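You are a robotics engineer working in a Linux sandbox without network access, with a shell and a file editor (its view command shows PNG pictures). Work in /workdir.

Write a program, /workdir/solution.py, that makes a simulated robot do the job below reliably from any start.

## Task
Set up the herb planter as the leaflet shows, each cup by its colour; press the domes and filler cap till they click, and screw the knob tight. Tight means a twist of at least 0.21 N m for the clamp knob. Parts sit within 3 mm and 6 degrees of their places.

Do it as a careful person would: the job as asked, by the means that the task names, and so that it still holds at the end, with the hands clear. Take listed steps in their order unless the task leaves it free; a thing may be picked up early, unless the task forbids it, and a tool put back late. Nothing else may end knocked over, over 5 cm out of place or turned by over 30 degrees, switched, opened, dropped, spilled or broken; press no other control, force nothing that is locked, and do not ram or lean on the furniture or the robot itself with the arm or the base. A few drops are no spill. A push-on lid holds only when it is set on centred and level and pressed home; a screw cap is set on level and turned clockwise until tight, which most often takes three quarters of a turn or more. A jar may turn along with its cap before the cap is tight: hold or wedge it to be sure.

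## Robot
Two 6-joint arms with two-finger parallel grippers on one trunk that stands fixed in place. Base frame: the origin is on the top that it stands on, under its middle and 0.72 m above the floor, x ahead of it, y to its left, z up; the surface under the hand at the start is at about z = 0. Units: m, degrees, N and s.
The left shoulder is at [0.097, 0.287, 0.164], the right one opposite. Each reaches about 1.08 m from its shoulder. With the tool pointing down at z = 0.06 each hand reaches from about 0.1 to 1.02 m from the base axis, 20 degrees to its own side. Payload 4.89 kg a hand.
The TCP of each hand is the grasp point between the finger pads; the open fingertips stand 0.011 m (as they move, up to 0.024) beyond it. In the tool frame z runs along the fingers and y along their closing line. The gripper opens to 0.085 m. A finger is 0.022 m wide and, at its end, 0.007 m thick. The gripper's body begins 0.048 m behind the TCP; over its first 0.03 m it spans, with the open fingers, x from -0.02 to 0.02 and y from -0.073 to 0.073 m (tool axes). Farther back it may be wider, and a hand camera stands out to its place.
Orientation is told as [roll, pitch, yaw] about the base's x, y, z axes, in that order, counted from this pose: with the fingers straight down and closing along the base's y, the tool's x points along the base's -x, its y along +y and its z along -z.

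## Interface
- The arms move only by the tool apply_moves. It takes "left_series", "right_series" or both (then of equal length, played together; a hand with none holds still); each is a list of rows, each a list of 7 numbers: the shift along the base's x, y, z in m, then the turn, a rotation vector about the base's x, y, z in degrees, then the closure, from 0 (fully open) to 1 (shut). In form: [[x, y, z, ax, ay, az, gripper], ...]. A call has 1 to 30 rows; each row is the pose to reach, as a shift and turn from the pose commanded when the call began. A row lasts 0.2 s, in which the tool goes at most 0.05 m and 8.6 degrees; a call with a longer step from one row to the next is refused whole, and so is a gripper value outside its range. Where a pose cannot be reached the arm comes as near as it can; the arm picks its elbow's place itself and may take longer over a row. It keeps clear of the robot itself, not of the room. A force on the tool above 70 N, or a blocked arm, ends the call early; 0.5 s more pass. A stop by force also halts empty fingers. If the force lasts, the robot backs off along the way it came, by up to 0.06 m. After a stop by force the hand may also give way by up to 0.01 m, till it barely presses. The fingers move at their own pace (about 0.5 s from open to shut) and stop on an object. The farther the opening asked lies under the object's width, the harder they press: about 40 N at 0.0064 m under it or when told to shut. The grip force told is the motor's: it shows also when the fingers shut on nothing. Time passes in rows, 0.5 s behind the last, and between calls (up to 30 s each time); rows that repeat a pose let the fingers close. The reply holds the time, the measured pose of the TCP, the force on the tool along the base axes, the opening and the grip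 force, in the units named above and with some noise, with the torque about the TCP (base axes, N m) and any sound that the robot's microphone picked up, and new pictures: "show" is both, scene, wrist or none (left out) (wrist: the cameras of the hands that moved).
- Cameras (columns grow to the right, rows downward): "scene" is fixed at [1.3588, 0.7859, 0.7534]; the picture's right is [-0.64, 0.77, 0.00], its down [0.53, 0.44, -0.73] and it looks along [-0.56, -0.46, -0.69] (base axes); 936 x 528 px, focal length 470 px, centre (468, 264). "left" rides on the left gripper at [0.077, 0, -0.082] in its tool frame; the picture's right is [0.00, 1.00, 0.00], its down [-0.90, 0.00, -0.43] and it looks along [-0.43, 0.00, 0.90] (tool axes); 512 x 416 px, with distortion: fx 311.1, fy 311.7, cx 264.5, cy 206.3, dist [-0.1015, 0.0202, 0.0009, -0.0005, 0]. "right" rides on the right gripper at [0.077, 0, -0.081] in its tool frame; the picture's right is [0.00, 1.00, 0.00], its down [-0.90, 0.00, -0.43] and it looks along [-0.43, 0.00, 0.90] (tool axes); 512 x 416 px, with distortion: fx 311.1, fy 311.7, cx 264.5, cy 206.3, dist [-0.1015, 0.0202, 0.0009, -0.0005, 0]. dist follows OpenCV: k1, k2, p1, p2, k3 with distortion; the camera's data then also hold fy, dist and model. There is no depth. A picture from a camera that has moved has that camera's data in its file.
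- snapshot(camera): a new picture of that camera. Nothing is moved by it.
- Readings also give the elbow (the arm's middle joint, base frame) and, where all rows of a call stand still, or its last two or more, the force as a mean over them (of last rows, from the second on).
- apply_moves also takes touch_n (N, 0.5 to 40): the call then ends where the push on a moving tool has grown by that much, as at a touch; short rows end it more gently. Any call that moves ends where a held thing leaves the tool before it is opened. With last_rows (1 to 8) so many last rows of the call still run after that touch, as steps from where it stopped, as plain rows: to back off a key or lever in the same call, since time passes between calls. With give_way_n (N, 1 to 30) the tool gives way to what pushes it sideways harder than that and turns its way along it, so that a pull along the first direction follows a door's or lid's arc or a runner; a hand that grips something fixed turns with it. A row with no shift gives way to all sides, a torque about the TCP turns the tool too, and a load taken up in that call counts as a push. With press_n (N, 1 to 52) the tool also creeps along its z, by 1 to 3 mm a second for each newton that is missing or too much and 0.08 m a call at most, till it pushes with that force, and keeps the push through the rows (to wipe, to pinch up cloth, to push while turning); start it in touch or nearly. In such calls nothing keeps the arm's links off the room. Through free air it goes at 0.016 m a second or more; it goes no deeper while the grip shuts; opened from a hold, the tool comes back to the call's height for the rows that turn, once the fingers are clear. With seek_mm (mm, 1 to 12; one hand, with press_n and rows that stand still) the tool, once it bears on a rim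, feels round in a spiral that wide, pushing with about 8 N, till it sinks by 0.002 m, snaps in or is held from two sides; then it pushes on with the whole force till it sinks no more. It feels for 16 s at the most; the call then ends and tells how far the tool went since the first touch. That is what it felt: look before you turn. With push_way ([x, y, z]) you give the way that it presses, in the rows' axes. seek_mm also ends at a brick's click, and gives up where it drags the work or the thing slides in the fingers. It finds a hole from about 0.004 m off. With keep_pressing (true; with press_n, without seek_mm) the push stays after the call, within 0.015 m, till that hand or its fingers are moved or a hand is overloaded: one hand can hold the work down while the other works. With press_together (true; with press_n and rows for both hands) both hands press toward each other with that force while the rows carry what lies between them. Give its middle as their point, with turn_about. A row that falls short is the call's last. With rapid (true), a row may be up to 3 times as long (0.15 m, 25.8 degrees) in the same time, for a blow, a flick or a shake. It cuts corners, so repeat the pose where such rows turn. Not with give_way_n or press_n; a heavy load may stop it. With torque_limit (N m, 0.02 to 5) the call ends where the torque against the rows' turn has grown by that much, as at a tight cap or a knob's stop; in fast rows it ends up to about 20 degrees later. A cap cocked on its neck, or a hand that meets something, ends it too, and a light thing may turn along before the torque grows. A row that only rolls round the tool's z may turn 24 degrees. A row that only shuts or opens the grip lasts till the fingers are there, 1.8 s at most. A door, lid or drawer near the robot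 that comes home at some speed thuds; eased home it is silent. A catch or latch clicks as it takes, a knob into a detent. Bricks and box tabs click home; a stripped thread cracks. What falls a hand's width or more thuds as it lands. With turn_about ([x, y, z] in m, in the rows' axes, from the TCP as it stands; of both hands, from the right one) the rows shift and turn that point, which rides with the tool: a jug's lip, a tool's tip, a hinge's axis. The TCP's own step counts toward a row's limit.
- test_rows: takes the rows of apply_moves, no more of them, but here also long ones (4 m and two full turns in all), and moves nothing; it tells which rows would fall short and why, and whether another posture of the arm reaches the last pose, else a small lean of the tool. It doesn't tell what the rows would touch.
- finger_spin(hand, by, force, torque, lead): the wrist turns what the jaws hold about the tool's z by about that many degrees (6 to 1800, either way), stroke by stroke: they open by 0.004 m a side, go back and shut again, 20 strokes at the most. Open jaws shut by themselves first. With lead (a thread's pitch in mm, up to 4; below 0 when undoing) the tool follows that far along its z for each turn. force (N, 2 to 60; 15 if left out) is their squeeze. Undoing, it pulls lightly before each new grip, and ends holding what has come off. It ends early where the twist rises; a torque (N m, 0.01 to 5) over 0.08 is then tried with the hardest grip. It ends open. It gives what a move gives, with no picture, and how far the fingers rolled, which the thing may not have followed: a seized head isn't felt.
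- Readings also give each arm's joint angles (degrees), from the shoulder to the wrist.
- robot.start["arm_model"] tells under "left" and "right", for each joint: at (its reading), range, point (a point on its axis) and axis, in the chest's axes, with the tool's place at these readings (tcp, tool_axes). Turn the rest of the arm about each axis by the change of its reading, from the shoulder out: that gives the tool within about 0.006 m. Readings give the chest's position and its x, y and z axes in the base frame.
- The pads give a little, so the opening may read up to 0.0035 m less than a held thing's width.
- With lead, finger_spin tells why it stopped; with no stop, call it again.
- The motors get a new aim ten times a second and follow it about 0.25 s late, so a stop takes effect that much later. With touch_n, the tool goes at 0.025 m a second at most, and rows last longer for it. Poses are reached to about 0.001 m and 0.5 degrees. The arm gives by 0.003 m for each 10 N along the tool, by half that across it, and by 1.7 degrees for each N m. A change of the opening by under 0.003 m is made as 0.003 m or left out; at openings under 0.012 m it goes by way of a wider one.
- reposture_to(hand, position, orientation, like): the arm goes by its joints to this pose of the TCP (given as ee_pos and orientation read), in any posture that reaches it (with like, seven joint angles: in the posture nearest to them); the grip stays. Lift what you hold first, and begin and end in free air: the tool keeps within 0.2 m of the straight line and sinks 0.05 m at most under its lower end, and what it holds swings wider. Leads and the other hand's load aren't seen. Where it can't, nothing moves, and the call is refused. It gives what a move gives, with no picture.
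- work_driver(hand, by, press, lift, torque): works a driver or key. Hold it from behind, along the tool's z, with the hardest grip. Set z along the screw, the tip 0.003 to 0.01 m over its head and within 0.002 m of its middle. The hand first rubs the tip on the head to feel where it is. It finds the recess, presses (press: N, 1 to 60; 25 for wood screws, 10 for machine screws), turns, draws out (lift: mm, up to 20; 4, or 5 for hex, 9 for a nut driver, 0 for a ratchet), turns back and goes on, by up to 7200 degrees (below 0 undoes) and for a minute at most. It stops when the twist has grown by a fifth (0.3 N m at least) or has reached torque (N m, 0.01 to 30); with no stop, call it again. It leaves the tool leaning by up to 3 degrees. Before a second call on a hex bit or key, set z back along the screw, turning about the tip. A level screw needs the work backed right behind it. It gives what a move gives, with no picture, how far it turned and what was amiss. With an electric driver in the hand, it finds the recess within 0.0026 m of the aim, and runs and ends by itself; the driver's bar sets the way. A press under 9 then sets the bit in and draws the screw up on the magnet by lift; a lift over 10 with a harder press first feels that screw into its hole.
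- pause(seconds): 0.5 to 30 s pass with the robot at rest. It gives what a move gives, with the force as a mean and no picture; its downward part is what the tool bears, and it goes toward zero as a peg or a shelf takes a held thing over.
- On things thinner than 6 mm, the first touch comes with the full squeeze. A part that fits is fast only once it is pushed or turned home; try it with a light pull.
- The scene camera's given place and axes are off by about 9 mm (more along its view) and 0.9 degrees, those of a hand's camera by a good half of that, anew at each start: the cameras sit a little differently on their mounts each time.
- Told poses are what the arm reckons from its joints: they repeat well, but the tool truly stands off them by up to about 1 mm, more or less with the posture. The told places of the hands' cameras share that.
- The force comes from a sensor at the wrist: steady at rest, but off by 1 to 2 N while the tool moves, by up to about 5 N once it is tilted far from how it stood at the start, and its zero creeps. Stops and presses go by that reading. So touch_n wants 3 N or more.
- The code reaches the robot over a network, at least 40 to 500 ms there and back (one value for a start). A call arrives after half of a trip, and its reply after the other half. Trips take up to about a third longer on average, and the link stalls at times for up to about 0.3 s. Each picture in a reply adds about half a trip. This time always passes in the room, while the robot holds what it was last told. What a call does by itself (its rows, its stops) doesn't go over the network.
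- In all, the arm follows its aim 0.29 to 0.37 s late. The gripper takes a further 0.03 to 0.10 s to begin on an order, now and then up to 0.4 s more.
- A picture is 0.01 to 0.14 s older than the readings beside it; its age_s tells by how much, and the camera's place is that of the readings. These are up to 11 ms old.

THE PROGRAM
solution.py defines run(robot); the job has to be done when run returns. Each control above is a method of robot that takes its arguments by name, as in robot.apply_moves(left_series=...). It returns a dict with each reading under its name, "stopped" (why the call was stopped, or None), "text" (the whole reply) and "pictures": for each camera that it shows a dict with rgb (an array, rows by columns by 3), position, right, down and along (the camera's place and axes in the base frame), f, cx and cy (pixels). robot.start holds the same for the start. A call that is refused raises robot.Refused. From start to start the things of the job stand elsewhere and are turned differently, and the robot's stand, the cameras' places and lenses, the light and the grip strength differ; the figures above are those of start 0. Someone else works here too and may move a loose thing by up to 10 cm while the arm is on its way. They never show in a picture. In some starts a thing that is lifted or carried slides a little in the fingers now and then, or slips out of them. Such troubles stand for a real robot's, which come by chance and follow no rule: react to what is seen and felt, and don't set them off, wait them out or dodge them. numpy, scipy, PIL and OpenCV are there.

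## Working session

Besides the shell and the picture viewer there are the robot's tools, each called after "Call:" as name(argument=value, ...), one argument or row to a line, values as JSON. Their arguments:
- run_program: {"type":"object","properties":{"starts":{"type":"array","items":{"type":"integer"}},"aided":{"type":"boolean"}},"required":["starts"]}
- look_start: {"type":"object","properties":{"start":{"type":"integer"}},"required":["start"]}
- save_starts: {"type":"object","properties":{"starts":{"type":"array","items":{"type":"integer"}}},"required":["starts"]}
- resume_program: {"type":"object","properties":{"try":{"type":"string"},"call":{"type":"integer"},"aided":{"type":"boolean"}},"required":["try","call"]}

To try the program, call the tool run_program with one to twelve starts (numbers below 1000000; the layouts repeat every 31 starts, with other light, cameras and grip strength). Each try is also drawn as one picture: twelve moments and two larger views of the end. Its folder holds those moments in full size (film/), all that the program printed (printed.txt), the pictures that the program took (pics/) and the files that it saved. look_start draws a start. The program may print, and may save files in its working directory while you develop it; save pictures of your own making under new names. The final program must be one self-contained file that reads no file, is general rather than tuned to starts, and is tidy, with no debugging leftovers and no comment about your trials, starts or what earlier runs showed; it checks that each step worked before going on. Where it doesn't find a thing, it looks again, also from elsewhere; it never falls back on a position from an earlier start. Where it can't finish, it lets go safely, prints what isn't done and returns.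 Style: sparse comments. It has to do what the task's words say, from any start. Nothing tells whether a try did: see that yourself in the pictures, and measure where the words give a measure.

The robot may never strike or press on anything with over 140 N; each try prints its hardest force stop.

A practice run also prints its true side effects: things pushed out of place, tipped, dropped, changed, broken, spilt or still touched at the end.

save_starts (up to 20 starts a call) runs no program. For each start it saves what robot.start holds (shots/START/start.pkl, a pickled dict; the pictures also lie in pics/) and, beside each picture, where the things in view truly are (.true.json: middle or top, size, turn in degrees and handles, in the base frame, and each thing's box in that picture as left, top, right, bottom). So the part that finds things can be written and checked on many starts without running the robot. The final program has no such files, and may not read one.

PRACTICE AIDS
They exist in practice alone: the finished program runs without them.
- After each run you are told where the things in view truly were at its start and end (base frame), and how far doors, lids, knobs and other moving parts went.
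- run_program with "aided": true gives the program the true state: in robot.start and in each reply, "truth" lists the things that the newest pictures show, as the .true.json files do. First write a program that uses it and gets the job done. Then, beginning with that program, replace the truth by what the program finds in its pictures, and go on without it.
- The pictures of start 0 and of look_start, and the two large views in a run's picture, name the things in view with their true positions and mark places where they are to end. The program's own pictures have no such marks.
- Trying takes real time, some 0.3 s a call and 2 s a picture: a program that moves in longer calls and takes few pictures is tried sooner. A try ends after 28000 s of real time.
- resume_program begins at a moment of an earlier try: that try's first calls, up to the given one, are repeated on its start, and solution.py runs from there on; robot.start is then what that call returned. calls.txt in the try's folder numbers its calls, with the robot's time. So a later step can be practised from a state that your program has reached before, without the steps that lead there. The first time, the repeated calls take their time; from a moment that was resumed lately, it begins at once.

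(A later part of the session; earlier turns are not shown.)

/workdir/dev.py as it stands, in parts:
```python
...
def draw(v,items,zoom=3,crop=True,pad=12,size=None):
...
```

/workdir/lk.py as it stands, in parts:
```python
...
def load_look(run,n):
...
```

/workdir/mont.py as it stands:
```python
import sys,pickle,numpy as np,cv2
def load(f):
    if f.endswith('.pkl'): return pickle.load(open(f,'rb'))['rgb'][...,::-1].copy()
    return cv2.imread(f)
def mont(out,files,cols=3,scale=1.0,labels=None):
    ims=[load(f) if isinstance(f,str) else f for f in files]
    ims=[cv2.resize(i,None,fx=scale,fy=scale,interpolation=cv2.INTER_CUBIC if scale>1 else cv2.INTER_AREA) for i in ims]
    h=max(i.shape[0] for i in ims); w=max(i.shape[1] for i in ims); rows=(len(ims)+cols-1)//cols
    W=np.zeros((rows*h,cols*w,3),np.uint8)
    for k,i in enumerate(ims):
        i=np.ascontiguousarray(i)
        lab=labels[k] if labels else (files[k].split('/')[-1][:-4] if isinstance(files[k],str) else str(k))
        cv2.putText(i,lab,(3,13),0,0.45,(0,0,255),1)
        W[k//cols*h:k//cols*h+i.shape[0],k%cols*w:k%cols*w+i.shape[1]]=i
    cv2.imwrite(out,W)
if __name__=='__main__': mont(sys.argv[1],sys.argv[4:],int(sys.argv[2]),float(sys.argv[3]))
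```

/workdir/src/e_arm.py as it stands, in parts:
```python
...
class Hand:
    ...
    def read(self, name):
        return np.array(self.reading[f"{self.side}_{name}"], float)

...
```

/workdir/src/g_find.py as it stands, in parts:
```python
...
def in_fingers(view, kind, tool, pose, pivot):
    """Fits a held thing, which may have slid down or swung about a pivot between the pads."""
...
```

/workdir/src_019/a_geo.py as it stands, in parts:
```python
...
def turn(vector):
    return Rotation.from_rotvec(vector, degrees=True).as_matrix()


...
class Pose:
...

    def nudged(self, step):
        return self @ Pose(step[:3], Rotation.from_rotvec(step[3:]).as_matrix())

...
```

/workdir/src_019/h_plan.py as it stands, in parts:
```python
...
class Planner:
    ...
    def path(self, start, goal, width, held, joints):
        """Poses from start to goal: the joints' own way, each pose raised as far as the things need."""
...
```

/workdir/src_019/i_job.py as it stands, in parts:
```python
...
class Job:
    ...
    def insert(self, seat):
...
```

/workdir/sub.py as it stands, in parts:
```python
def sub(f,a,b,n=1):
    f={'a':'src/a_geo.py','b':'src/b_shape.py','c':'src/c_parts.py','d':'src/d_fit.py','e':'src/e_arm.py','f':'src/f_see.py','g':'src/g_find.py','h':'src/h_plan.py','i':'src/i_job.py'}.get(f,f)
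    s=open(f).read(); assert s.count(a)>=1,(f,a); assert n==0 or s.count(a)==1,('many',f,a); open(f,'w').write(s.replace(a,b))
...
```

```bash
cd /workdir && cat src/b_shape.py src/c_parts.py src/d_fit.py
```

```text
# ---------------------------------------------------------------- shapes (mm)

def rectangle(x0, x1, y0, y1, z):
    return np.array([[x0, y0, z], [x1, y0, z], [x1, y1, z], [x0, y1, z]], float) * MM


def circle(radius, z, x=0.0, y=0.0, n=36):
    a = np.arange(n) * 2 * np.pi / n
    return np.c_[x + radius * np.cos(a), y + radius * np.sin(a), np.full(n, z)] * MM


def box(x0, x1, y0, y1, z0, z1):
    return [rectangle(x0, x1, y0, y1, z0), rectangle(x0, x1, y0, y1, z1)]


def rounded(x0, x1, y0, y1, z0, z1, r):
    rings = []
    for z, out in ((z0, 0.02), (z0 + 0.3 * r, 0.7), (z0 + r, 1), (z1 - r, 1), (z1 - 0.3 * r, 0.7), (z1, 0.02)):
        a = np.radians(np.add.outer([180, 270, 0, 90], [0, 45, 90]).ravel())
        centres = np.repeat(rectangle(x0 + r, x1 - r, y0 + r, y1 - r, z), 3, 0)
        rings.append(centres + np.c_[np.cos(a), np.sin(a), 0 * a] * r * out * MM)
    return rings


def square(half, z0, z1, x=0.0, y=0.0):
    return box(x - half, x + half, y - half, y + half, z0, z1)


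def lathe(*profile, x=0.0, y=0.0):
    return [circle(radius, z, x, y) for radius, z in profile]


class Shape:
    """Convex solids, each a stack of rings, with points along their edges (at `most` so many on one edge).

    marks: counterclockwise outlines on faces, or seen through a clear shape; holes: lower and upper rings of through holes;
    mouth: the half-widths and height of an opening through which the inside is seen."""

    def __init__(self, solids, marks=(), step=3.0, most=999, holes=(), mouth=None, clear=False):
        self.solids, self.mouth, self.clear, self.planes, edges = solids, mouth, clear, [], []
        for rings in solids:
            walls = []
            for low, high in zip(rings, rings[1:]):
                n = np.cross(np.roll(low, -1, 0) - low, high - low)
                walls.append(n / np.linalg.norm(n, axis=1, keepdims=True))
                edges += zip(low, high, walls[-1], np.roll(walls[-1], 1, 0))
            faces = [np.tile(-Z, (len(rings[0]), 1))] + walls + [np.tile(Z, (len(rings[0]), 1))]
            for ring, below, above in zip(rings, faces, faces[1:]):
                edges += zip(ring, np.roll(ring, -1, 0), below, above)
            bevels = [unit(a + b) for _, _, a, b in edges[-12:]] if len(rings[0]) == 4 else []
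            normals = np.vstack(walls + bevels + [-Z, Z])
            self.planes.append((normals, (np.vstack(rings) @ normals.T).max(0)))
        solid_edges = len(edges)
        marks = [(ring, unit(np.cross(ring, np.roll(ring, -1, 0)).sum(0))) for ring in marks]
        for ring, normal in marks + [(ring, 0 * Z) for hole in holes for ring in hole]:
            edges += [(a, b, normal, normal) for a, b in zip(ring, np.roll(ring, -1, 0))]
        start, end, first, second = map(np.array, zip(*edges))
        counts = self.counts(np.minimum(np.linalg.norm(end - start, axis=1) / (step * MM), most))
        owner = np.repeat(np.arange(len(edges)), counts)
        along = np.concatenate([(np.arange(c) + 0.5) / c for c in counts])
        self.tangents = (end - start)[owner]
        self.points = start[owner] + self.tangents * along[:, None]
        self.tangents /= np.linalg.norm(self.tangents, axis=1, keepdims=True)
        self.first, self.second = first[owner], second[owner]
        self.holes, self.rims = holes and Shape(holes), np.flatnonzero(~self.first.any(1))
        self.sharp = (np.sum(self.first * self.second, 1) < 0.5) | (owner >= solid_edges)
        self.outward = (self.first + self.second)[owner < solid_edges]
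        self.outward /= np.linalg.norm(self.outward, axis=1, keepdims=True)
        self.corners = np.vstack([np.vstack(rings) for rings in solids])
        self.middle = (self.corners.min(0) + self.corners.max(0)) / 2
        self.centre = np.average([np.vstack(rings).mean(0) for rings in solids], 0,
                                 [ConvexHull(np.vstack(rings)).volume for rings in solids])
        self.outline = self.points[np.random.default_rng(0).permutation(len(self.points))[:70]]
        self.size = np.ptp(self.corners, axis=0).max()
        self.radius = np.linalg.norm(self.corners - self.middle, axis=1).max()

    @staticmethod
    def counts(lengths):
        return np.maximum(1, np.round(lengths)).astype(int)

    def distance(self, points):
        """How far points lie outside the solids (a lower bound; negative inside)."""
        return np.min([(points @ normals.T - offsets).max(-1) for normals, offsets in self.planes], 0)

    def probes(self, depth, count=110):
        """Points a little inside and a little outside the edges."""
        edge = self.points[:len(self.outward)]
        inside, outside = edge - depth * self.outward, edge + 1.6 * depth * self.outward
        outside = outside[self.distance(outside) > 0.5 * depth]
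        return [p[np.random.default_rng(0).permutation(len(p))[:count]] for p in (inside, outside)]

    def crossings(self, points, eye):
        """Whether the line of sight meets the shape before, and behind, each point."""
        d = eye - points
        d /= np.linalg.norm(d, axis=1, keepdims=True)
        before, behind = np.zeros((2, len(points)), bool)
        for normals, offsets in self.planes:
            rate = d @ normals.T
            rate[np.abs(rate) < 1e-9] = 1e-9
            t = (offsets - 0.25 * MM - points @ normals.T) / rate
            enter, leave = np.where(rate < 0, t, -9).max(1), np.where(rate > 0, t, 9).min(1)
            before |= leave > np.maximum(enter, 0)
            behind |= leave > enter
        return before, behind

    def visible(self, eye):
        """Indices of the edge points seen from eye, and which of them lie on the outline."""
        d = eye - self.points
        a, b = np.sum(d * self.first, 1) > 0, np.sum(d * self.second, 1) > 0
        index = np.flatnonzero((a ^ b) | (a & b & self.sharp))
        hidden, backed = self.crossings(self.points[index], eye)
        if self.mouth is not None:
            limit, points = np.array(self.mouth) * MM, self.points[index]
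            through = points + d[index] * ((limit[2] - points[:, 2]) / d[index, 2])[:, None]
            hidden &= ~((np.abs(points) < limit).all(1) & (np.abs(through) < limit)[:, :2].all(1))
        index, outline = index[~hidden], ((a ^ b)[index] & ~backed)[~hidden]
        through = self.rims
        if self.holes:
            rims = self.points[through]
            across = 1.96 * (self.holes.middle[2] - rims[:, 2]) / d[through, 2]
            through = through[self.holes.distance(rims + d[through] * across[:, None]) < 0]
        elif self.clear:
            through = np.arange(len(self.outward), len(self.points))
            through = through[np.sum(d[through] * np.cross(self.tangents[through], Z), 1) * d[through, 2] < 0]
        return np.r_[index, through], np.r_[outline, through < 0]

    def silhouette(self, view, pose, scale=1.0, origin=(0, 0), size=None):
        mask = np.zeros(size or view.clear.shape, np.uint8)
        for rings in self.solids:
            uv = (view.project(pose(np.vstack(rings))) - origin) * scale
            cv2.fillConvexPoly(mask, cv2.convexHull(np.round(uv * 16).astype(np.int32)), 1, shift=4)
        return mask > 0


# ---------------------------------------------------------------- the kit (mm; origin under each part)

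PUMP_SEAT = (-28, 18, 5)
SOCKET, POST_HOLDER = (0, 87, 20), (88, -26.5, 8)
DECK_SEAT, DECK_THICK = 72, 5
STICK_HOLE, FILLER_HOLE = (-34, -44), (34, -38)
CUP_HOLES = {"blue": (-88, 32), "orange": (88, 32), "yellow": (88, -32), "purple": (-88, -32)}


def bracket(side):
    outline = [(11.7, 20.1), (26.1, 20.1), (26.1, -20.1), (11.7, -20.1),
               (11.7, -16.4), (22.4, -16.4), (22.4, 16.4), (11.7, 16.4)]
    return np.array([[PUMP_SEAT[0] + side * x, PUMP_SEAT[1] + y, 14.5] for x, y in outline[::-side]]) * MM


def grille(side):
    return rectangle(-13.7, 13.7, 10.7, 27, 16.2)[:, [0, 2, 1]] * [-side, side, 1]


def walls(thick, top):
    return [box(-130, 130, 70 - thick, 70, 0, top), box(-130, 130, -70, thick - 70, 0, top),
            box(130 - thick, 130, -70, 70, 0, top), box(-130, thick - 130, -70, 70, 0, top)]


TANK = Shape([rounded(-130, 130, -70, 70, 0.3, 82, 4.4), box(-17, 17, 69, 104, 0, 60)],
             [rectangle(-10.3, 10.3, 76.7, 97.3, 60), bracket(-1), bracket(1)], mouth=(120, 60, 78))
DECK = Shape([box(-125.2, 125.2, -65, 65, 1, DECK_THICK), box(-5.5, 5.5, -19, 30, DECK_THICK, 29)],
             holes=[[circle(radius, z, *place, n=n) for z in (-0.2, DECK_THICK - 0.2)] for radius, place, n in
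                    [(4.4, STICK_HOLE, 16), (10.7, FILLER_HOLE, 24), *[(16.8, p, 36) for p in CUP_HOLES.values()]]])
LAMP = Shape([rounded(-99.6, 99.6, -110.2, -62.1, 0.9, 18.5, 2.3), box(-12, 12, -62.1, -17, 0.6, 18.3),
              square(17, 0.6, 18.3)], holes=[square(7.5, 0.6, 18.3)], step=2, most=25)
POST = Shape([square(10, 0, 170), square(7, 170, 184) + square(5.5, 184, 187)[1:],
              [circle(radius, z, n=16) for radius, z in ((3.8, 187), (3.8, 198.3), (3.1, 199.8))]],
             [rectangle(-7, 7, -7, 7, 184)], step=1.5, most=14)
PUMP = Shape([rounded(-21.9, 21.9, -15.9, 15.9, 0, 34, 2.9), lathe((5.8, 34), (5.8, 58))],
             [circle(3.9, 58, n=12), grille(1), grille(-1)], 2)
CUP = Shape([lathe((13, 0), (16.5, 40.3)), lathe((22, 40.3), (22, 49.5)), lathe((17.8, 49.5), (17.8, 56.4))],
            [circle(14.1, 56.4)])
PELLET = Shape([lathe((10.2, 0), (12.8, 61.8))], [circle(3.5, 61.8, n=12)], 2)
DOME = Shape([lathe((21.3, 0), (21.3, 24.5), (20, 29.9), (15.9, 33.8), (10.6, 35.4))], [circle(18.9, 0)], clear=True)
STICK = Shape([lathe((2.6, 0), (4, 4), (4, 49.7)), lathe((8.7, 49.7), (8.7, 65.7), (7.7, 66.7))], step=2)
CAP = Shape([lathe((8.2, 0), (10.2, 3), (10.7, 6), (10.7, 9.4)), lathe((13.9, 9.4), (13.9, 22.7), (12.7, 23.9))],
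            step=2)
KNOB = Shape([lathe((14.4, 0), (15, 15.2), (12.1, 20))], [circle(12.1, 20)], 2)
TRAY = Shape([box(-135, 135, -150, 150, 0, 8), box(-125, 125, -58, -18, 8, 24), square(15, 8, 38, 33, 112)],
             [circle(11.4, 24, x, -38, n=16) for x in (-99, -33, 33, 99)], step=5)
STAND = Shape([box(-135, 135, -150, 150, 0, 8), square(20, 8, 38, *POST_HOLDER[:2])], step=5)
LEAFLET_TOP = np.array([0, 153, 264.3]) * MM
LEAFLET = Shape([[rectangle(-211, 211, 0, 3, 0), rectangle(-211, 211, -1.5, 1.5, 0) + LEAFLET_TOP],
                 box(-211, 211, 3, 193, 0, 3)], step=7)
TANK_WALLS = Shape(walls(8, 72) + walls(3.8, 81) + [box(-130, 130, -70, 70, 0, 4), box(-17, 17, 69, 104, 0, 60),
                                                    box(-54, -2, -2, 38, 4, 14.4)], step=50)


def at(x, y, z):
    return Pose(np.array([x, y, z]) * MM)


class Kind:
    """A sort of thing.

    rests: the tilts it can lie in, the usual one first; period: its symmetry in degrees (0: round);
    grips: (point, width, bite, closing line or None for any across its axis), in mm;
    floor: the height at which it stands, if it always stands level."""

    def __init__(self, name, shape, tint, rests=(0,), period=0, count=1, grips=(), doubt=0.03, floor=None):
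        self.name, self.shape, self.tint, self.period, self.count = name, shape, tint, period, count
        self.grips, self.doubt, self.body = grips, doubt, TANK_WALLS if shape is TANK else shape
        self.rests = [turn(rest if np.ndim(rest) else [0, rest, 0]) for rest in rests]
        self.spins, self.stands = [about_z(spin) for spin in range(0, 360, period or 15)], rests[0] == 0
        self.floor, self.level, self.edge_tint = floor, floor is not None, None if tint == "metal" else tint

    def lying(self, R, x, y, ground):
        """The pose in which the thing, turned by R, rests with its middle over x, y."""
        middle = R @ self.shape.middle
        return Pose([x - middle[0], y - middle[1], ground - (self.shape.corners @ R[2]).min()], R)

    def plain(self, pose):
        """The same pose with a round thing rolled so that its y is level."""
        return pose if self.period else Pose(pose.p, about_z(heading(pose.axis)) @ turn([0, pose.tilt, 0]))

    def nearest_rest(self, pose):
        """The number of the resting attitude that is nearest to a pose, and that attitude."""
        R = self.plain(pose).R
        ups = [(k, R @ spin @ rest[2]) for k, rest in enumerate(self.rests) for spin in self.spins]
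        k, up = max(ups, key=lambda u: u[1][2])
        return k, align(up, Z) @ R


KINDS = {kind.name: kind for kind in [
    Kind("leaflet", LEAFLET, "white", period=360, floor=0), Kind("tank", TANK, "green", period=360, floor=0),
    Kind("tray", TRAY, "wood", period=360, floor=0), Kind("stand", STAND, "wood", period=360, floor=0),
    Kind("deck", DECK, "white", period=360, grips=[((0, 0, 18), 12, 10, X)]),
    Kind("lamp", LAMP, "black", period=360, grips=[((0, -47, 9.5), 24, 6, X)]),
    Kind("post", POST, "metal", (0, 90), 90, grips=[((0, 0, 148), 20, 12, X), ((0, 0, 148), 20, 12, Y)]),
    *[Kind(colour, CUP, colour, (0, 77.5, 180), grips=[((0, 0, 46), 44, 4, None), ((0, 0, 28), 56.4, 6, Z)])
      for colour in CUP_HOLES],
    Kind("stick", STICK, "red", (84, 0, 180), grips=[((0, 0, 58), 17.4, 6, None), ((0, 0, 30), 8, 3, None)], doubt=0),
    Kind("cap", CAP, "teal", (0, 90, 180), grips=[((0, 0, 17.5), 27.8, 6, None), ((0, 0, 12), 24, 6, Z)]),
    Kind("knob", KNOB, "lime", (0, 90, 180), grips=[((0, 0, 11), 29.8, 5.5, None), ((0, 0, 10), 20, 6, Z)], doubt=0.1),
    Kind("pump", PUMP, "black", (0, 90, (90, 0, 0)), 180, grips=[((0, 0, 24), 44, 9, X), ((0, 0, 24), 32, 9, Y)]),
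    Kind("pellet", PELLET, "brown", (0, 87.6, 180), count=4, grips=[((0, 0, 56), 25.2, 5, None)], doubt=0.06),
    Kind("dome", DOME, "glass", (0, 90, 180), count=4, grips=[((0, 0, 15), 42.8, 10, None)], doubt=0.12)]}
SEATED_DECK = Kind("deck", DECK, "white", period=360, floor=(DECK_SEAT + 1) * MM)


# ---------------------------------------------------------------- fitting shapes to pictures

def match_edges(view, shape, pose, reach, tint=None, blockers=(), focus=None):
    """Looks across each seen edge of the shape for the picture's edge, up to `reach` pixels off."""
    eye = view.pose.p
    index, outline = shape.visible(pose.local(eye))
    points = pose(shape.points[index])
    uv = view.project(points)
    keep = view.shows(points)
    if focus is not None:
        keep &= np.linalg.norm(points - focus, axis=1) < 0.03
    for other, place in blockers:
        keep &= ~other.crossings(place.local(points), place.local(eye))[0]
    index, outline, points, uv = index[keep], outline[keep], points[keep], uv[keep]
    if not len(index):
        return None
    along = view.project(points + shape.tangents[index] @ pose.R.T * MM) - uv
    normal = along[:, ::-1] * [1, -1] / (np.linalg.norm(along, axis=1, keepdims=True) + 1e-9)
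    outward = view.project(points + (shape.first + shape.second)[index] @ pose.R.T * MM) - uv
    normal *= np.where(np.sum(normal * outward, 1) < 0, -1, 1)[:, None]
    steps = np.arange(-reach - 2.5, reach + 2.6, 0.5)
    line = uv[:, None] + steps[None, :, None] * normal[:, None]
    side = normal[:, None, ::-1] * [0.8, -0.8]
    colour = sum(sample(view.smooth, line + k * side) for k in (-1, 0, 1)) / 3
    level = ndimage.uniform_filter1d(colour.mean(2), 15, axis=1)[:, 4:-4]
    strength = np.linalg.norm(colour[:, 6:-2] - colour[:, 2:-6], axis=2) / (level + 40)
    left, mid, right = strength[:, :-2], strength[:, 1:-1], strength[:, 2:]
    worth = mid / (mid + 0.25) * ((mid >= left) & (mid > right) & (mid > 0.05))
    worth *= sample(view.clear, line[:, 5:-5])
    if tint is not None:
        drop = np.maximum(view.excess(tint, line[:, :-10], line[:, 10:]), 0)
        worth *= np.where(outline[:, None], 0.3 + 1.2 * drop, 0.7)
    offsets = steps[5:-5]
    best = np.argmax(worth * np.exp(-(offsets / reach) ** 2), 1)
    pick = np.arange(len(best)), best
    fine = 0.25 * (left - right)[pick] / np.minimum((left - 2 * mid + right)[pick], -1e-6)
    target = uv + normal * (offsets[best] + np.clip(fine, -0.25, 0.25))[:, None]
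    return index, target, normal, worth[pick]


def edge_misses(view, shape, pose, match):
    index, target, normal, _ = match
    return np.sum((view.project(pose(shape.points[index])) - target) * normal, 1)


def solve(misses, weights, slack, pull, scale):
    """Robust Gauss-Newton step; `slack` is each unknown's prior spread about `pull`."""
    base = misses(np.zeros(len(slack)))
    jacobian = np.stack([(misses(d) - base) / 1e-5 for d in np.eye(len(slack)) * 1e-5], 1)
    prior, x = np.diag(1 / slack ** 2), np.zeros(len(slack))
    for _ in range(5):
        w = weights / (1 + ((base + jacobian @ x) / scale) ** 2) ** 2 / scale ** 2 * 0.1
        x = np.linalg.solve(jacobian.T @ (jacobian * w[:, None]) + prior, prior @ pull - jacobian.T @ (w * base))
    return x


def fit(views, shape, start, slack, reaches=(9, 6, 4, 3, 2, 2), tint=None, blockers=(), axes=np.eye(3), pivot=None,
        focus=None):
    """Refines a pose; slack gives the play in mm and degrees along and about `axes`; only edges near `focus` count.

    Returns the pose and the share of the shape's edges that the pictures confirm."""
    pivot = start(shape.middle) if pivot is None else pivot
    frame = Pose(pivot, axes)
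    slack = np.r_[np.array(slack[:3]) * MM, np.radians(slack[3:])] + 1e-7
    inner, x, matches = frame.inv @ start, np.zeros(6), []

    def placed(step):
        return frame.nudged(step) @ inner

    for reach in reaches:
        matches = [(v, match_edges(v, shape, placed(x), reach, tint, blockers, focus)) for v in views]
        matches = [(v, m) for v, m in matches if m]
        if not matches:
            return start, 0.0

        def misses(d):
            pose = placed(x + d)
            return np.concatenate([edge_misses(v, shape, pose, m) for v, m in matches])

        x = x + solve(misses, np.concatenate([m[3] for _, m in matches]), slack, -x, 0.45 * reach)
    found = np.concatenate([m[3] for _, m in matches])
    good = np.exp(-misses(np.zeros(6)) ** 2 / 1.5) * np.minimum(1, found / 0.2)
    return placed(x), good.sum() / (len(good) + 10)
```

```bash
cd /workdir && cat src/e_arm.py src/f_see.py; cat sub.py
```

```text
# ---------------------------------------------------------------- arm and gripper

FULL_OPENING = 0.0853
CAMERA = Pose([0.0772, -0.0008, -0.0818], np.array([[0, 1, 0], [-0.9027, 0, -0.4302], [-0.4302, 0, 0.9027]]).T)


def fingertip(width):
    """How far the fingertips stand beyond the TCP."""
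    return np.interp(width, [0.02, 0.034, 0.047, 0.06, 0.072, 0.085], [24, 23.1, 21.5, 19, 15.8, 11.2]) * MM


def fingers(width):
    """What the hand's own camera sees of the gripper."""
    half, tip, solids = width / 2 / MM, fingertip(width) / MM - 1.5, [box(-16, 16, -38, 38, -70, -52)]
    for x, inner, outer, back, front in ((11, 0, 7, 38, 0), (9, 0, 13, 45, 8), (14, 0, 22, 50, 33),
                                         (16, 0, 32, 75, 46)):
        for low, high in ((half + inner, half + outer), (-half - outer, -half - inner)):
            solids.append(box(-x, x, low, high, tip - back, tip - front))
    return Shape(solids, step=100)


def beads(a, b, radius, count):
    return [(*p, radius) for p in np.linspace(a, b, count)]


def gripper_balls(width):
    half, tip, balls = width / 2 / MM, fingertip(width) / MM, []
    for s in (-1, 1):
        for x in (-7.5, 0, 7.5):
            balls += beads((x, s * (half + 3.5), tip - 3.8), (x, s * (half + 3.5), tip - 31), 3.8, 5)
        balls += [(x, s * (half + y), tip - 1.5, 1.6) for x in (-9.7, 9.7) for y in (1.6, 5.5)]
        balls += beads((0, s * (half + 5), tip - 15), (0, s * (half + 5), tip - 35), 7.5, 3)
        for x in (-9, 9):
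            balls += beads((x, s * (half + 8), tip - 46), (x, s * (half + 23), tip - 50), 11, 2)
            balls += beads((x, s * (half / 2 + 38), tip - 70), (x, s * 45, -88), 14, 2)
    balls += [(*point, 13) for point in circle(46, -89, n=16) / MM]
    balls += [(0, 0, -86, 39), (0, 0, -115, 55), (0, 0, -150, 50), (77, 0, -93, 30), (50, 0, -108, 24)]
    return np.array(balls) * MM


class Kinematics:
    """Closed-form model of one arm; the right arm is the left one mirrored."""

    def __init__(self, start, side):
        model = start["arm_model"][side]
        points = np.array(model["point"] + [model["tcp"]])[[0, 1, 3, 4, 5, 6, 7]]
        self.sign = 1 if side == "left" else -1
        self.base = points[0] + start["chest position"] if "chest position" in start else points[0] + 0.164 * Z
        self.limits = np.array(model["range"])[[0, 1, 3, 4, 5, 6]] + [[2, -2]]
        self.limits[2, 0] = 12
        self.shoulder, self.upper, self.fore, self.wrist, self.side, self.palm = 0.138, 0.425, 0.392, 0.1, 0.134, 0.242

    def plane(self, swing):
        zero = np.zeros_like(swing)
        return (np.stack([np.cos(swing), np.sin(swing), zero], -1),
                np.stack([-np.sin(swing), np.cos(swing), zero], -1) * self.sign)

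    def forward(self, joints):
        """Tool places and axes, and balls that cover the links, for rows of joint angles."""
        q = np.radians(np.atleast_2d(joints))
        ahead, left = self.plane(-self.sign * q[:, 0])

        def leaning(angle):
            return np.sin(angle)[:, None] * ahead + np.cos(angle)[:, None] * Z

        pitch = q[:, 1] + q[:, 2] - q[:, 3] + np.pi / 2
        elbow = self.base + self.upper * leaning(q[:, 1])
        wrist = elbow + self.fore * leaning(q[:, 1] + q[:, 2])
        link, second = leaning(pitch), wrist - self.side * left
        z = np.sin(q[:, 4:5]) * leaning(pitch + np.pi / 2) - np.cos(q[:, 4:5]) * left
        spin = self.sign * q[:, 5:6]
        x = -np.cos(spin) * link + np.sin(spin) * np.cross(z, link)
        third, neck = second + self.wrist * link, elbow - 0.09 * leaning(q[:, 1])
        parts = [(self.base - 0.158 * left, self.base - 0.11 * left, 0.057, 2),
                 (self.base - self.shoulder * left, neck - self.shoulder * left, 0.05, 12),
                 (neck - self.shoulder * left, elbow - self.shoulder * left, 0.069, 4),
                 (elbow - 0.15 * left, elbow - 0.02 * left, 0.06, 4), (elbow, wrist, 0.043, 11),
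                 (wrist + 0.025 * left, second, 0.05, 5), (second - 0.03 * link, third, 0.05, 4),
                 (third - 0.03 * z, third + 0.02 * z, 0.05, 2), (third + 0.05 * z, third + 0.08 * z, 0.044, 2)]
        centres = np.concatenate([np.linspace(a, b, n, axis=1) for a, b, _, n in parts], 1)
        radii = np.concatenate([np.full(n, r) for _, _, r, n in parts])
        return third + self.palm * z, np.stack([x, np.cross(z, x), z], -1), centres, radii

    def inverse(self, p, R):
        """Joint angles for rows of tool places and axes; NaN where they are out of reach."""
        p, R = np.reshape(p, (-1, 3)), np.reshape(R, (-1, 3, 3))
        z = R[:, :, 2]
        third = p - self.palm * z - self.base
        with np.errstate(invalid="ignore"):
            swing = np.arctan2(third[:, 1], third[:, 0]) + self.sign * np.arcsin(self.side / spread(third, 0))
            ahead, left = self.plane(swing)
            link = np.cross(z, left) * self.sign
            link /= np.linalg.norm(link, axis=1, keepdims=True)
            wrist = third - self.wrist * link
            out, up = np.sum(wrist * ahead, 1), wrist[:, 2]
            bend = np.arccos((out ** 2 + up ** 2 - self.upper ** 2 - self.fore ** 2) / (2 * self.upper * self.fore))
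            lift = np.arctan2(out, up) - np.arctan2(self.fore * np.sin(bend), self.upper + self.fore * np.cos(bend))
            pitch = np.arctan2(np.sum(link * ahead, 1), link[:, 2])
            spin = np.arctan2(np.sum(R[:, :, 0] * np.cross(z, link), 1), -np.sum(R[:, :, 0] * link, 1))
            q = np.degrees(np.stack([-self.sign * swing, lift, bend, lift + bend - pitch + np.pi / 2,
                                     np.arccos(-np.sum(z * left, 1)), self.sign * spin], 1))
        q[:, 3] = (q[:, 3] + 76) % 360 - 76
        good = ((q >= self.limits[:, 0]) & (q <= self.limits[:, 1])).all(1) & (np.abs(q[:, 4] - 90) < 70)
        q[~good] = np.nan
        return q


class Hand:
    def __init__(self, robot, side):
        self.robot, self.side, self.reading, self.closure = robot, side, robot.start, 0.0
        self.sounds = []
        self.arm = Kinematics(robot.start, side)

    def read(self, name):
        return np.array(self.reading[f"{self.side}_{name}"], float)

    @property
    def pose(self):
        return Pose(self.read("ee_pos"),
                    Rotation.from_euler("xyz", self.read("orientation"), degrees=True).as_matrix() @ DOWN)

    @property
    def joints(self):
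        return self.read("joint angles")[[0, 1, 3, 4, 5, 6]]

    @property
    def width(self):
        return float(self.read("gripper_width"))

    @property
    def aperture(self):
        return (1 - self.closure) * FULL_OPENING

    @property
    def said(self):
        """The lines of the last reply that aren't readings."""
        return " ".join(line for line in self.reading["text"].splitlines()
                        if not line.startswith(("left", "right", "chest", "time_s")))

    @property
    def clicked(self):
        """Whether a click has been heard since `sounds` was cleared, and no pop after it."""
        return next((sound != "pop" for sound in self.sounds[::-1] if sound in ("snap", "click", "pop")), False)

    def holds(self, width):
        return self.width > 0.55 * width and self.read("gripper_force") > 1

    def call(self, control, **options):
        self.reading = getattr(self.robot, control)(**options)
        self.sounds += re.findall(r"\w+", " ".join(re.findall(r"heard:(.*)", self.reading["text"])))
        return self.reading

    def follow(self, poses, **options):
        """Plays a list of closely spaced poses; returns why it was stopped, if it was."""
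        origin, poses = self.pose, list(poses)
        while poses:
            rows = []
            while poses and len(rows) < 30:
                last = poses.pop(0)
                rows.append([*map(float, last.p - origin.p), *map(float, turn_of(last.R @ origin.R.T)), self.closure])
                if np.linalg.norm(rows[-1][3:6]) > 165:
                    break
            if self.call("apply_moves", **{f"{self.side}_series": rows}, show="none", **options)["stopped"]:
                return self.reading["stopped"]
            origin = last
        return None

    def aim_at(self, width):
        """Sets the opening that the fingers take with the next move."""
        self.closure = float(np.clip(1 - width / FULL_OPENING, 0, 1))

    def open_to(self, width):
        self.aim_at(width)
        self.call("apply_moves", **{f"{self.side}_series": [[0.0] * 6 + [self.closure]]}, show="none")


def between(a, b, step=0.04):
    count = max(np.linalg.norm(b.p - a.p) / step, np.linalg.norm(turn_of(b.R @ a.R.T)) / 8, 1)
    return [a.toward(b, t) for t in np.linspace(0, 1, int(np.ceil(count)) + 1)[1:]]


# ---------------------------------------------------------------- camera calibration

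def landmarks(view, sift):
    grey = cv2.cvtColor(view.rgb.astype(np.uint8), cv2.COLOR_RGB2GRAY)
    keys, codes = sift.detectAndCompute(grey, cv2.erode((view.clear * 255).astype(np.uint8), np.ones((13, 13))))
    if len(keys) < 2:
        return None
    return view.rays([k.pt for k in keys]) @ view.pose.R, codes


def calibrate(views):
    """The camera's true seat on the hand: the one under which rays to the same landmark meet."""
    sift = cv2.SIFT_create(700, 3, 0.012, 10, 1.6, True)
    seen = [(v.told, *m) for v in views for m in [landmarks(v, sift)] if m]
    pairs = [(i, j, seen[i][1][m.queryIdx], seen[j][1][m.trainIdx])
             for i in range(len(seen)) for j in range(i) if 0.03 < spread(seen[i][0].p, seen[j][0].p) < 0.5
             for m, n in cv2.BFMatcher().knnMatch(seen[i][2], seen[j][2], k=2) if m.distance < 0.72 * n.distance]
    first, second, ray_a, ray_b = map(np.array, zip(*pairs))

    def misses(x):
        cameras = [told.nudged(x) for told, _, _ in seen]
        p, R = np.array([c.p for c in cameras]), np.array([c.R for c in cameras])
        a, b = np.einsum("nij,nj->ni", R[first], ray_a), np.einsum("nij,nj->ni", R[second], ray_b)
        across_a, across_b = np.cross(p[first] - p[second], a), np.cross(p[first] - p[second], b)
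        return views[0].focal[0] * np.sum(across_a * b, 1) / np.sqrt(np.sum(across_a ** 2 + across_b ** 2, 1))

    x, slack = np.zeros(6), np.r_[[6 * MM] * 3, np.radians([0.7] * 3)]
    for scale in (6, 4, 2.5, 1.5, 1, 0.7, 0.5):
        x = x + solve(lambda d: misses(x + d), np.ones(len(first)), slack, -x, scale)
    return Pose().nudged(x)


def table_grey(views):
    pixels = np.vstack([v.smooth[v.clear > 0][::23] for v in views]) + 4
    features = np.c_[np.log(pixels[:, [0, 2]] / pixels[:, 1:2]), np.log(pixels[:, 1])]
    mode = np.array([-0.04, -0.03, 4.7])
    for width in (0.15, 0.1, 0.07, 0.05, 0.04, 0.04):
        weights = np.exp(-0.5 * np.sum(((features - mode) / [width, width, 6 * width]) ** 2, 1))
        mode = weights @ features / weights.sum()
    return np.exp([mode[0], 0, mode[1]] + mode[2])
def sub(f,a,b,n=1):
    f={'a':'src/a_geo.py','b':'src/b_shape.py','c':'src/c_parts.py','d':'src/d_fit.py','e':'src/e_arm.py','f':'src/f_see.py','g':'src/g_find.py','h':'src/h_plan.py','i':'src/i_job.py'}.get(f,f)
    s=open(f).read(); assert s.count(a)>=1,(f,a); assert n==0 or s.count(a)==1,('many',f,a); open(f,'w').write(s.replace(a,b))
def swap(f,name,new):
    """replace the def `name` (method or function) by the text new"""
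    import re
    f={'a':'src/a_geo.py','b':'src/b_shape.py','c':'src/c_parts.py','d':'src/d_fit.py','e':'src/e_arm.py','f':'src/f_see.py','g':'src/g_find.py','h':'src/h_plan.py','i':'src/i_job.py'}.get(f,f)
    L=open(f).read().split('\n'); idx=[i for i,l in enumerate(L) if re.match(r'( {4})?def '+name+r'\(',l)]; assert len(idx)==1,(name,idx)
    i=idx[0]; ind=len(L[i])-len(L[i].lstrip()); j=i+1
    while j<len(L) and (not L[j].strip() or len(L[j])-len(L[j].lstrip())>ind): j+=1
    while not L[j-1].strip(): j-=1
    new=new.strip('\n').split('\n') if new.strip() else []
    if not new:
        while j<len(L) and not L[j].strip(): j+=1
    open(f,'w').write('\n'.join(L[:i]+new+L[j:]))
```

```bash
cd /workdir && cat > v/e2.py <<'EOF'
import sys; sys.path.insert(0,'/workdir')
from sub import *
sub('a','''    def nudged(self, step):''','''    def turned(self, vector, pivot):
        return Pose(pivot, turn(vector)) @ Pose(-pivot) @ self

    def nudged(self, step):''')
EOF
python v/e2.py; cat v/t66.py; cat v/t74.py; cat pl.py; cat lk.py; cat tfind.py; cat tplan.py; cat v/t72.py
```

```text
# replay every hold look; print where the outcome moves the part by >1.5mm or differs from the log
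exec(open('lk.py').read().split("if __name__")[0])
import re
np.set_printoptions(precision=1,suppress=True)
msgs=[]
def note(*a): msgs.append(' '.join(map(str,a)))
only=sys.argv[2].split(',') if len(sys.argv)>2 else None
tot={}
for f in sorted(glob.glob(f'runs/{sys.argv[1]}/log.txt')):
    run=f.split('/')[1]; L=open(f).read().splitlines()
    for l in L:
        w=l.split()
        if len(w)>3 and w[2]=='hold' and w[3]!='search' and (not only or w[3] in only):
            n=int(w[0]); v,W,T,held=load_look(run,n); t,hold=held; msgs.clear()
            pivot=T.p+T.axis*(fingertip(pickle.load(open(f'runs/{run}/looks/{n:03d}.pkl','rb'))['w'])-t.kind.grips[0][2]*MM)
            r=in_fingers(v,t.kind,T,T@hold,pivot); d=np.linalg.norm(r.pose(t.shape.outline)-(T@hold)(t.shape.outline),axis=1).max()/MM
            tot.setdefault(t.name,[]).append(r.score)
            if d>2.2 or r.score<.4: print(run[-7:],n,t.name,f'moved {d:.1f} rot {turn_of(r.pose.R@(T@hold).R.T)@T.R} {r.score:.2f} |',' '.join(w[4:]))
print({k:(len(v),round(float(np.median(v)),2)) for k,v in tot.items()})
exec(open('v/t72.py').read().split("if __name__=='__main__':\n    L=")[0])
def note(*a): pass
name=sys.argv[1]; step=int(sys.argv[2]); 
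L=[x for x in first_holds(name,'01[5-9]_*') if x not in [('019_start200',654),('019_start200',682)]][::step]
cases=[(0,0),(4,0),(10,0),(0,8),(0,-25)] if len(sys.argv)<4 else eval(sys.argv[3])
res={c:[] for c in cases}
for run,k in L:
    v,W,T,held=load_look(run,k); t=held[0]; true=t.pose
    pivot=true(np.array(t.kind.grips[0][0])*MM); across=T.R[:,1]; down=unit(across*across[2]-Z)
    for c in cases:
        piv=pivot-c[0]*MM*down
        prior=Pose(piv,turn(-c[1]*across))@Pose(-piv)@true.shifted(-c[0]*MM*down)
        r=in_fingers(v,t.kind,T,prior,piv); d=true.local(r.pose.p)/MM
        res[c].append((np.hypot(*d[:2]),abs(d[2]),angle_between(r.pose.axis,true.axis),r.score,d[0]*np.sign(true.R[:,0]@T.R[:,0]),d[2]))
        if c==(0,0) and (res[c][-1][0]>1.6 or res[c][-1][1]>2.5): print(run,k,np.round(res[c][-1],2))
for c in cases:
    a=np.array(res[c]); print(c,len(a),'median',np.median(a,0).round(2),'bad xy',(a[:,0]>1.6).sum(),'z',(a[:,1]>2.5).sum(),'ang',(a[:,2]>5).sum())
exec(open('t3.py').read())
import time
np.set_printoptions(precision=0,suppress=True)
ARM=Kinematics(raw(5)['start'],'left')
def from_state(st):
    W=World(BASE); W.edges=st['edges']
    for n,p,R,sc,home in st['things']:
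        t=Thing(SEATED_DECK if n=='deck' and home else KINDS[n],Pose(p,turn(turn_of(R))),sc); t.home=home; W.things.append(t)
    return W,Planner(W,ARM)
def at_look(run,n):
    d=pickle.load(open(f'runs/{run}/looks/{n:03d}.pkl','rb')); W,P=from_state(d['state']); h=d['state']['held']
    return W,P,Pose(d['ee'],d['R']),d['w'],h and (W.things[h[0]],Pose(*h[1]))
def why(P,T,width,skip=()):
    q=P.arm.inverse(T.p,T.R)
    if np.isnan(q[0,0]): return 'IK'
    b=gripper_balls(width); _,_,l,r=P.arm.forward(q); c=np.vstack([T(b[:,:3]),l[0]]); r=np.r_[b[:,3],r+.004]; out=[]
    for t in P.world.things+[None]:
        if t in skip: continue
        d=(t.kind.body.distance(t.pose.local(c)) if t else c[:,2])-r; k=d.argmin()
        out.append((round(float(d[k])*1e3,1),t.name if t else 'table',f'g{k}' if k<len(b) else f'l{k-len(b)}'))
    return sorted(out)[:3],q[0]
exec(open('dev.py').read())
def load_look(run,n):
    d=pickle.load(open(f'runs/{run}/looks/{n:03d}.pkl','rb')); s=d['state']
    v=View(d['pic'],Pose(*s['mount']),s['grey']); T=Pose(d['ee'],d['R']); v.cover(fingers(d['w']).silhouette(v,T),4)
    W=World(np.array([.06,.42,.164])); W.edges=s['edges']
    for nm,p,R,sc,home in s['things']:
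        t=Thing(SEATED_DECK if nm=='deck' and home else KINDS[nm],Pose(p,R),sc); t.home=home; W.things.append(t)
    held=None
    if s['held']: held=(W.things[s['held'][0]],Pose(*s['held'][1])); held[0].pose=T@held[1]
    return v,W,T,held
def looks(run): return sorted(int(os.path.basename(f)[:-4]) for f in glob.glob(f'runs/{run}/looks/*.pkl'))
if __name__=='__main__':
    ims=[];lab=[]; zoom=float(sys.argv[1]); cols=int(sys.argv[2])
    for a in sys.argv[3:]:
        run,ns,*names=a.split(':')
        for n in ns.split(','):
            n=min(looks(run),key=lambda k:abs(k-int(n))); v,W,T,held=load_look(run,n)
            items=[(t.shape,t.pose) for t in W.things if (t.name in names[0].split(',') if names else True) and v.shows(t.pose(t.shape.outline)).mean()>.05]
            ims.append(draw(v,items,zoom=zoom,crop=False)); lab.append(f'{run[-7:]} {n}')
    mont('v/m.png',ims,cols,1,lab)
exec(open('dev.py').read())
import time
BASE=np.array([.06,.42,.164])
def detect(s):
    vs=survey(s); W=World(BASE); W.map_table(vs); t=time.time()
    W.complete(vs,['tank','tray']); dz=W.height_error(vs)
    for v in vs: v.pose=v.pose@Pose(dz*CAMERA.R[2])
    W.things=[W.refine(t.kind,t.pose,vs,[t]) for t in W.things]
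    W.complete(vs,KINDS)
    return vs,W,dz,time.time()-t
if __name__=='__main__':
  for s in map(int,sys.argv[1:]):
    vs,W,dz,dt=detect(s); out=[f'{s} dz{dz*1e3:.1f} {dt:.0f}s']
    out+=[f'{n}:MISSING' for n,k in KINDS.items() if len(W.all(n))<k.count]
    out+=[f'{t.name}:{t.score:.2f}' for t in W.things if t.score<.45]+[f'post{t.score:.2f}' for t in W.all('post')]
    out+=[f'{t.name}:tilt{t.pose.tilt:.0f}' for t in W.things if t.name in('cap','knob','dome') and t.pose.tilt>25]
    for t in truth(s):
        n=NAMES[t['name']][0]; c=W.all(n)
        if not c: continue
        x=min(c,key=lambda x:np.linalg.norm(x.middle-t['centre'])); d=(x.middle-t['centre'])*1000
        dy=wrap(x.pose.yaw-t['yaw'],x.kind.period) if x.kind.period else 0
        if np.abs(d).max()>3.2 or abs(x.pose.tilt-t['tilt'])>6 or abs(dy)>3: out.append(f"[{n} {d.round().astype(int)} t{x.pose.tilt:.0f}/{t['tilt']} y{dy:.0f} {x.score:.2f}]")
    print(*out,flush=True)
    pickle.dump(([(x.name,x.pose.p,x.pose.R,x.score) for x in W.things],W.edges),open(f'v/world{s}.pkl','wb'))
exec(open('t3.py').read())
import time
def setup(s):
    W=world(s); arm=Kinematics(raw(s)['start'],'left'); return W,arm,Planner(W,arm)
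if __name__=='__main__':
 for s in map(int,sys.argv[1:]):
    W,arm,P=setup(s); near=np.array([0,20,80,90,90,0.]); out=[]; t0=time.time(); L=W.one('leaflet'); L0=L.pose
    for seat in SEATS:
        c=[t for t in W.all(seat.part) if not t.home]
        c.sort(key=lambda t:(not P.can_do(t,seat),spread(t.middle,arm.base))); t=c[0]
        if not P.can_do(t,seat):
            res=[]
            for name,d in (('back',Y),('bl',unit(Y-X)),('br',unit(Y+X)),('l',-X),('r',X)):
                for k in (2,4,6,8,10,13,16,20):
                    L.pose=L0@Pose(d*k/100)
                    if P.can_do(t,seat): res.append(f'{name}{k}'); break
            L.pose=L0; out.append(f'{seat.part}(r{spread(t.middle,arm.base):.2f}):'+','.join(res))
        h=W.one(seat.host).pose; t.pose=Pose(h(seat.place.p),about_z(h.yaw)); t.home=True
    print(s,f'{time.time()-t0:.0f}s base gap{LEAFLET.distance(L0.local([.06,.42,0.002]))*100:.0f}',L0.local([.06,.42,0])[:2].round(2),*out,flush=True)
exec(open('lk.py').read().split("if __name__")[0])
import re
def first_holds(name,pat='01[79]_*'):
    out=[]
    for f in sorted(glob.glob(f'runs/{pat}/log.txt')):
        run=f.split('/')[1]; fresh=False
        for l in open(f):
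            w=l.split()
            if len(w)>3 and w[2]=='grip': fresh=w[3]==name
            if len(w)>3 and w[2]=='hold' and w[3]==name and fresh: out.append((run,int(w[0]))); fresh=False
    return out
if __name__=='__main__':
    L=first_holds('dome'); print(len(L))
    # mean radial edge profile in the frame of predicted pose, for upright holds
    acc=None;n=0
    for run,k in L:
        v,W,T,held=load_look(run,k); t=held[0]
        if angle_between(held[1].axis,-Z)>2: continue
        pose,sc=fit([v],t.shape,t.pose,(0.8,.5,.1,.1,.1,.1),(6,4,3,2,2),'glass',axes=T.R)
        c=v.project(pose([0,0,.018]))
        uv=np.stack(np.meshgrid(np.arange(-90,90,.2),np.arange(-100,100,.2)),-1)+c
        g=np.log(v.smooth+10); e=np.sqrt(sum(cv2.Sobel(g,-1,*d)**2 for d in((1,0),(0,1))).sum(2)); e=np.minimum(e,.5)
        im=sample(e,uv); acc=im if acc is None else acc+im; n+=1
        if n==1:
            i,q=t.shape.visible(pose.local(v.pose.p)); P=(v.project(pose(t.shape.points[i]))-c+[90,100])*5
    im=np.uint8(np.clip(acc/n/.4,0,1)*255); im=cv2.cvtColor(im,cv2.COLOR_GRAY2BGR)
    for p in P: cv2.circle(im,(int(p[0]*16),int(p[1]*16)),30,(0,0,255),-1,cv2.LINE_AA,4)
    cv2.imwrite('v/m.png',im); print(n)
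```

```bash
cd /workdir && cat dev.py | head -60; cat > v/t90.py <<'EOF'
exec(open('lk.py').read().split("if __name__")[0])
import time
np.set_printoptions(precision=1,suppress=True)
def note(*a): print(*a)
run,n='019_start202',665
v,W,T,held=load_look(run,n); t,hold=held
pivot=(T@hold)(np.array([0,0,.148]))
t0=time.time(); r=in_fingers(v,t.kind,T,T@hold,pivot); print(time.time()-t0, r.score)
cv2.imwrite('v/m.png',np.hstack([draw(v,[(t.shape,T@hold)],zoom=1.5,crop=False),draw(v,[(t.shape,r.pose)],zoom=1.5,crop=False)])[...,::-1])
EOF
python v/t90.py; grep -n "^6[5-9][0-9] " runs/019_start202/log.txt | cut -c1-200 | head -40
```

```text
import glob,pickle,json,sys,os
for f in sorted(glob.glob('/workdir/src/*.py')): exec(compile(open(f).read(),f,'exec'))
def note(*a): print(*a)
from mont import mont,load
np.set_printoptions(precision=4,suppress=True,linewidth=160)
def rough_mask(v):
    m=np.ones(v.clear.shape,np.uint8)
    cv2.fillPoly(m,[np.array([[0,416],[0,385],[50,362],[100,295],[135,272],[150,310],[85,416]]),np.array([[512,416],[512,385],[460,345],[405,275],[375,275],[365,310],[430,416]])],0)
    m[:2]=0;m[-2:]=0;m[:,:2]=0;m[:,-2:]=0
    v.clear=m; return v
def V(f,mount=None): return rough_mask(View(pickle.load(open(f,'rb')),mount))
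def draw(v,items,zoom=3,crop=True,pad=12,size=None):
    im=v.rgb[...,::-1].astype(np.uint8); uvs=[]
    for shape,pose in items:
        i,o=shape.visible(pose.local(v.pose.p)); uvs.append((v.project(pose(shape.points[i])),o))
    al=np.vstack([u for u,o in uvs]) if uvs else None
    if crop:
        lo=np.clip(al.min(0)-pad,0,np.array(im.shape[1::-1])-20).astype(int); hi=np.clip(al.max(0)+pad,lo+20,im.shape[1::-1]).astype(int)
    else: lo=np.zeros(2,int); hi=np.array(im.shape[1::-1])
    if size: zoom=size/max(hi-lo)
    im=cv2.resize(im[lo[1]:hi[1],lo[0]:hi[0]],None,fx=zoom,fy=zoom,interpolation=cv2.INTER_CUBIC)
    for uv,o in uvs:
        for p,q in zip((uv-lo+.5)*zoom-.5,o): cv2.circle(im,(int(p[0]*16),int(p[1]*16)),12,(255,255,0) if q else (255,0,255),-1,cv2.LINE_AA,4)
    return im
def ortho(v,pose,z,xr,yr,res=.25):
    xs=np.arange(xr[0],xr[1],res); ys=np.arange(yr[1],yr[0],-res)
    P=np.stack([*np.meshgrid(xs,ys),np.full((len(ys),len(xs)),z)],-1)*MM
    im=sample(v.rgb,v.project(pose(P)))[...,::-1].clip(0,255).astype(np.uint8).copy()
    for x in range(int(np.ceil(xr[0]/10))*10,int(xr[1]),10):
        u=int((x-xr[0])/res); cv2.line(im,(u,0),(u,6),(0,255,255)); 
        if x%20==0: cv2.putText(im,str(x),(u-10,28),0,.4,(0,255,255))
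    for y in range(int(np.ceil(yr[0]/10))*10,int(yr[1]),10):
        u=int((yr[1]-y)/res); cv2.line(im,(0,u),(6,u),(0,255,255)); cv2.putText(im,str(y),(8,u+4),0,.4,(0,255,255))
    return im
def fit_dims(groups,make,dims,free,reaches=(6,4,3,2,2,2),step=2.,slack_d=3,verbose=True):
    """groups: [views,pose,slack]"""
    from scipy.optimize import least_squares
    dims=dict(dims); orig=Shape.counts
    for reach in reaches:
        Shape.counts=staticmethod(orig); keep={}
        def rec(l): keep[len(l)]=orig(l); return keep[len(l)]
        Shape.counts=staticmethod(rec); sh=make(dims); 
        Shape.counts=staticmethod(lambda l:keep[len(l)])
        ms=[[(v,match_edges(v,sh,g[1],reach)) for v in g[0]] for g in groups]
        n=len(free); cache={}
        def mk(x):
            k=tuple(x[:n])
            if k not in cache: cache[k]=make({**dims,**{f:dims[f]+x[i]*1000 for i,f in enumerate(free)}})
            return cache[k]
        def ps(x,j): return Pose(groups[j][1].p).nudged(x[n+6*j:n+6*j+6])@Pose(R=groups[j][1].R)
        def misses(x):
            s=mk(x); return np.concatenate([edge_misses(v,s,ps(x,j),m) for j,mm in enumerate(ms) for v,m in mm if m])
        w=np.concatenate([m[3] for mm in ms for v,m in mm if m])
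        sl=np.r_[np.full(n,slack_d*MM),np.concatenate([np.r_[np.array(g[2][:3])*MM,np.radians(g[2][3:])]+1e-7 for g in groups])]
        x=solve(misses,w,sl,np.zeros(len(sl)),.45*reach); r=misses(x)
        for j,g in enumerate(groups): g[1]=ps(x,j)
        for i,f in enumerate(free): dims[f]+=x[i]*1000
    Shape.counts=staticmethod(orig)
    if verbose:
        print({k:round(float(v),2) for k,v in dims.items()},'med',np.median(np.abs(r[w>0])).round(2),'found',(w>0).mean().round(2))
hold post [0.  0.1 0. ] 0.0 0.10 [1.7 0.7 0.2] 0.6 0.14
hold search post 117 [-69.5   0.3  -7.9] -28.3 0.45
1.2312638759613037 0.09849387586456218
300:650 1377s hold knob [ 0.1 -0.1  0.2] -0.0 0.64 [-0.5 -0.4  1. ] -0.6 0.76
301:652 1382s stopped touch
302:652 1382s aside knob [710.1 654.9   0. ] tilt 0 tool 30 [ 0.5 -0.4 -0. ]
303:654 1385s ==== STEP 15.5 lamp cpu 150
304:654 1385s ==== STEP 16 post cpu 150
305:656 1392s sight post [ 0.3 -0.6 -0.1] tilt 0 score 0.79
306:658 1395s sight post [0.  0.3 0.1] tilt 0 score 0.80
307:662 1404s grip post tilt 0 direct True w 20.1/20.0 [-0.1 -0.4  0.9] [-0.3  0.1  1.3] 39.9
308:665 1410s hold post [0.  0.1 0. ] 0.0 0.10 [1.8 0.7 0.2] 0.7 0.14
309:665 1410s hold search post [-65.2   0.4 -15.3] -25.5 0.34
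310:665 1410s anchor deck [ 0.4  0.3 -0. ] 0.24 0.74
311:665 1410s host tank [ 0.3 -0.2 -0. ] -0.00 0.79
312:673 1428s down post left -1.5 [ 0.  -0.4] [ 0.2 -0.2 -0.1] [ 5. -2.  2.] 39.5
313:676 1431s confirm post [ 0.1 -0.1 -0. ] tilt 0.4 yaw 0.1 0.30
314:680 1436s anchor deck [-0.   0.2 -0.3] 0.04 0.87
315:680 1436s host tank [ 0.3 -0.1  0. ] -0.00 0.75
316:680 1436s confirm post [ 0.4 -0.6  0. ] tilt 1.0 yaw 0.1 0.22
317:680 1436s track post 0.25 [(array([  55. ,   38.4, -105. ]), 92, 0.52)]
318:680 1436s MISHAP advance Mishap the post isn't on its seat 
319:683 1455s track post 0.48 [(array([ -9.4, -29.7,  73.6]), 90, 0.4)]
320:683 1455s sight post [-4.8 -1.   0.6] tilt 90 score 0.48
321:683 1455s MISHAP advance NoWay  
322:684 1475s make_way None
323:686 1477s sight post [27.1 14.8 -0.1] tilt 92 score 0.52
324:686 1477s track post 0.49 [(array([-55.7, -69.2,  73.1]), 90, 0.51)]
325:688 1498s track post 0.44 [(array([ 11.4, -93.3,  -1.5]), 90, 0.43)]
326:688 1498s sight post [49.5 28.5  1.6] tilt 92 score 0.44
327:688 1498s MISHAP advance NoWay  
328:689 1517s make_way None
329:691 1520s track post 0.44 [(array([-42.7, -41.6,  69.9]), 90, 0.39)]
330:691 1520s sight post [-7.9 -7.4 -0.4] tilt 92 score 0.44
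331:691 1520s track post 0.46 [(array([ 14.3, -80.2,  70.3]), 90, 0.42)]
332:691 1520s MISHAP advance NoWay  
333:692 1551s make_way None
334:694 1554s track post 0.46 [(array([230.6, 243. ,  -1.9]), 85, 0.39)]
335:694 1554s sight post [-7.1 -7.6 -0.2] tilt 92 score 0.46
336:694 1554s track post 0.48 [(array([ -83.2, -113.6,   71. ]), 89, 0.4)]
337:694 1554s MISHAP advance NoWay  
338:695 1586s make_way None
339:697 1590s track post 0.38 [(array([-171.2,  -77.6,   -6. ]), 90, 0.64)]
```

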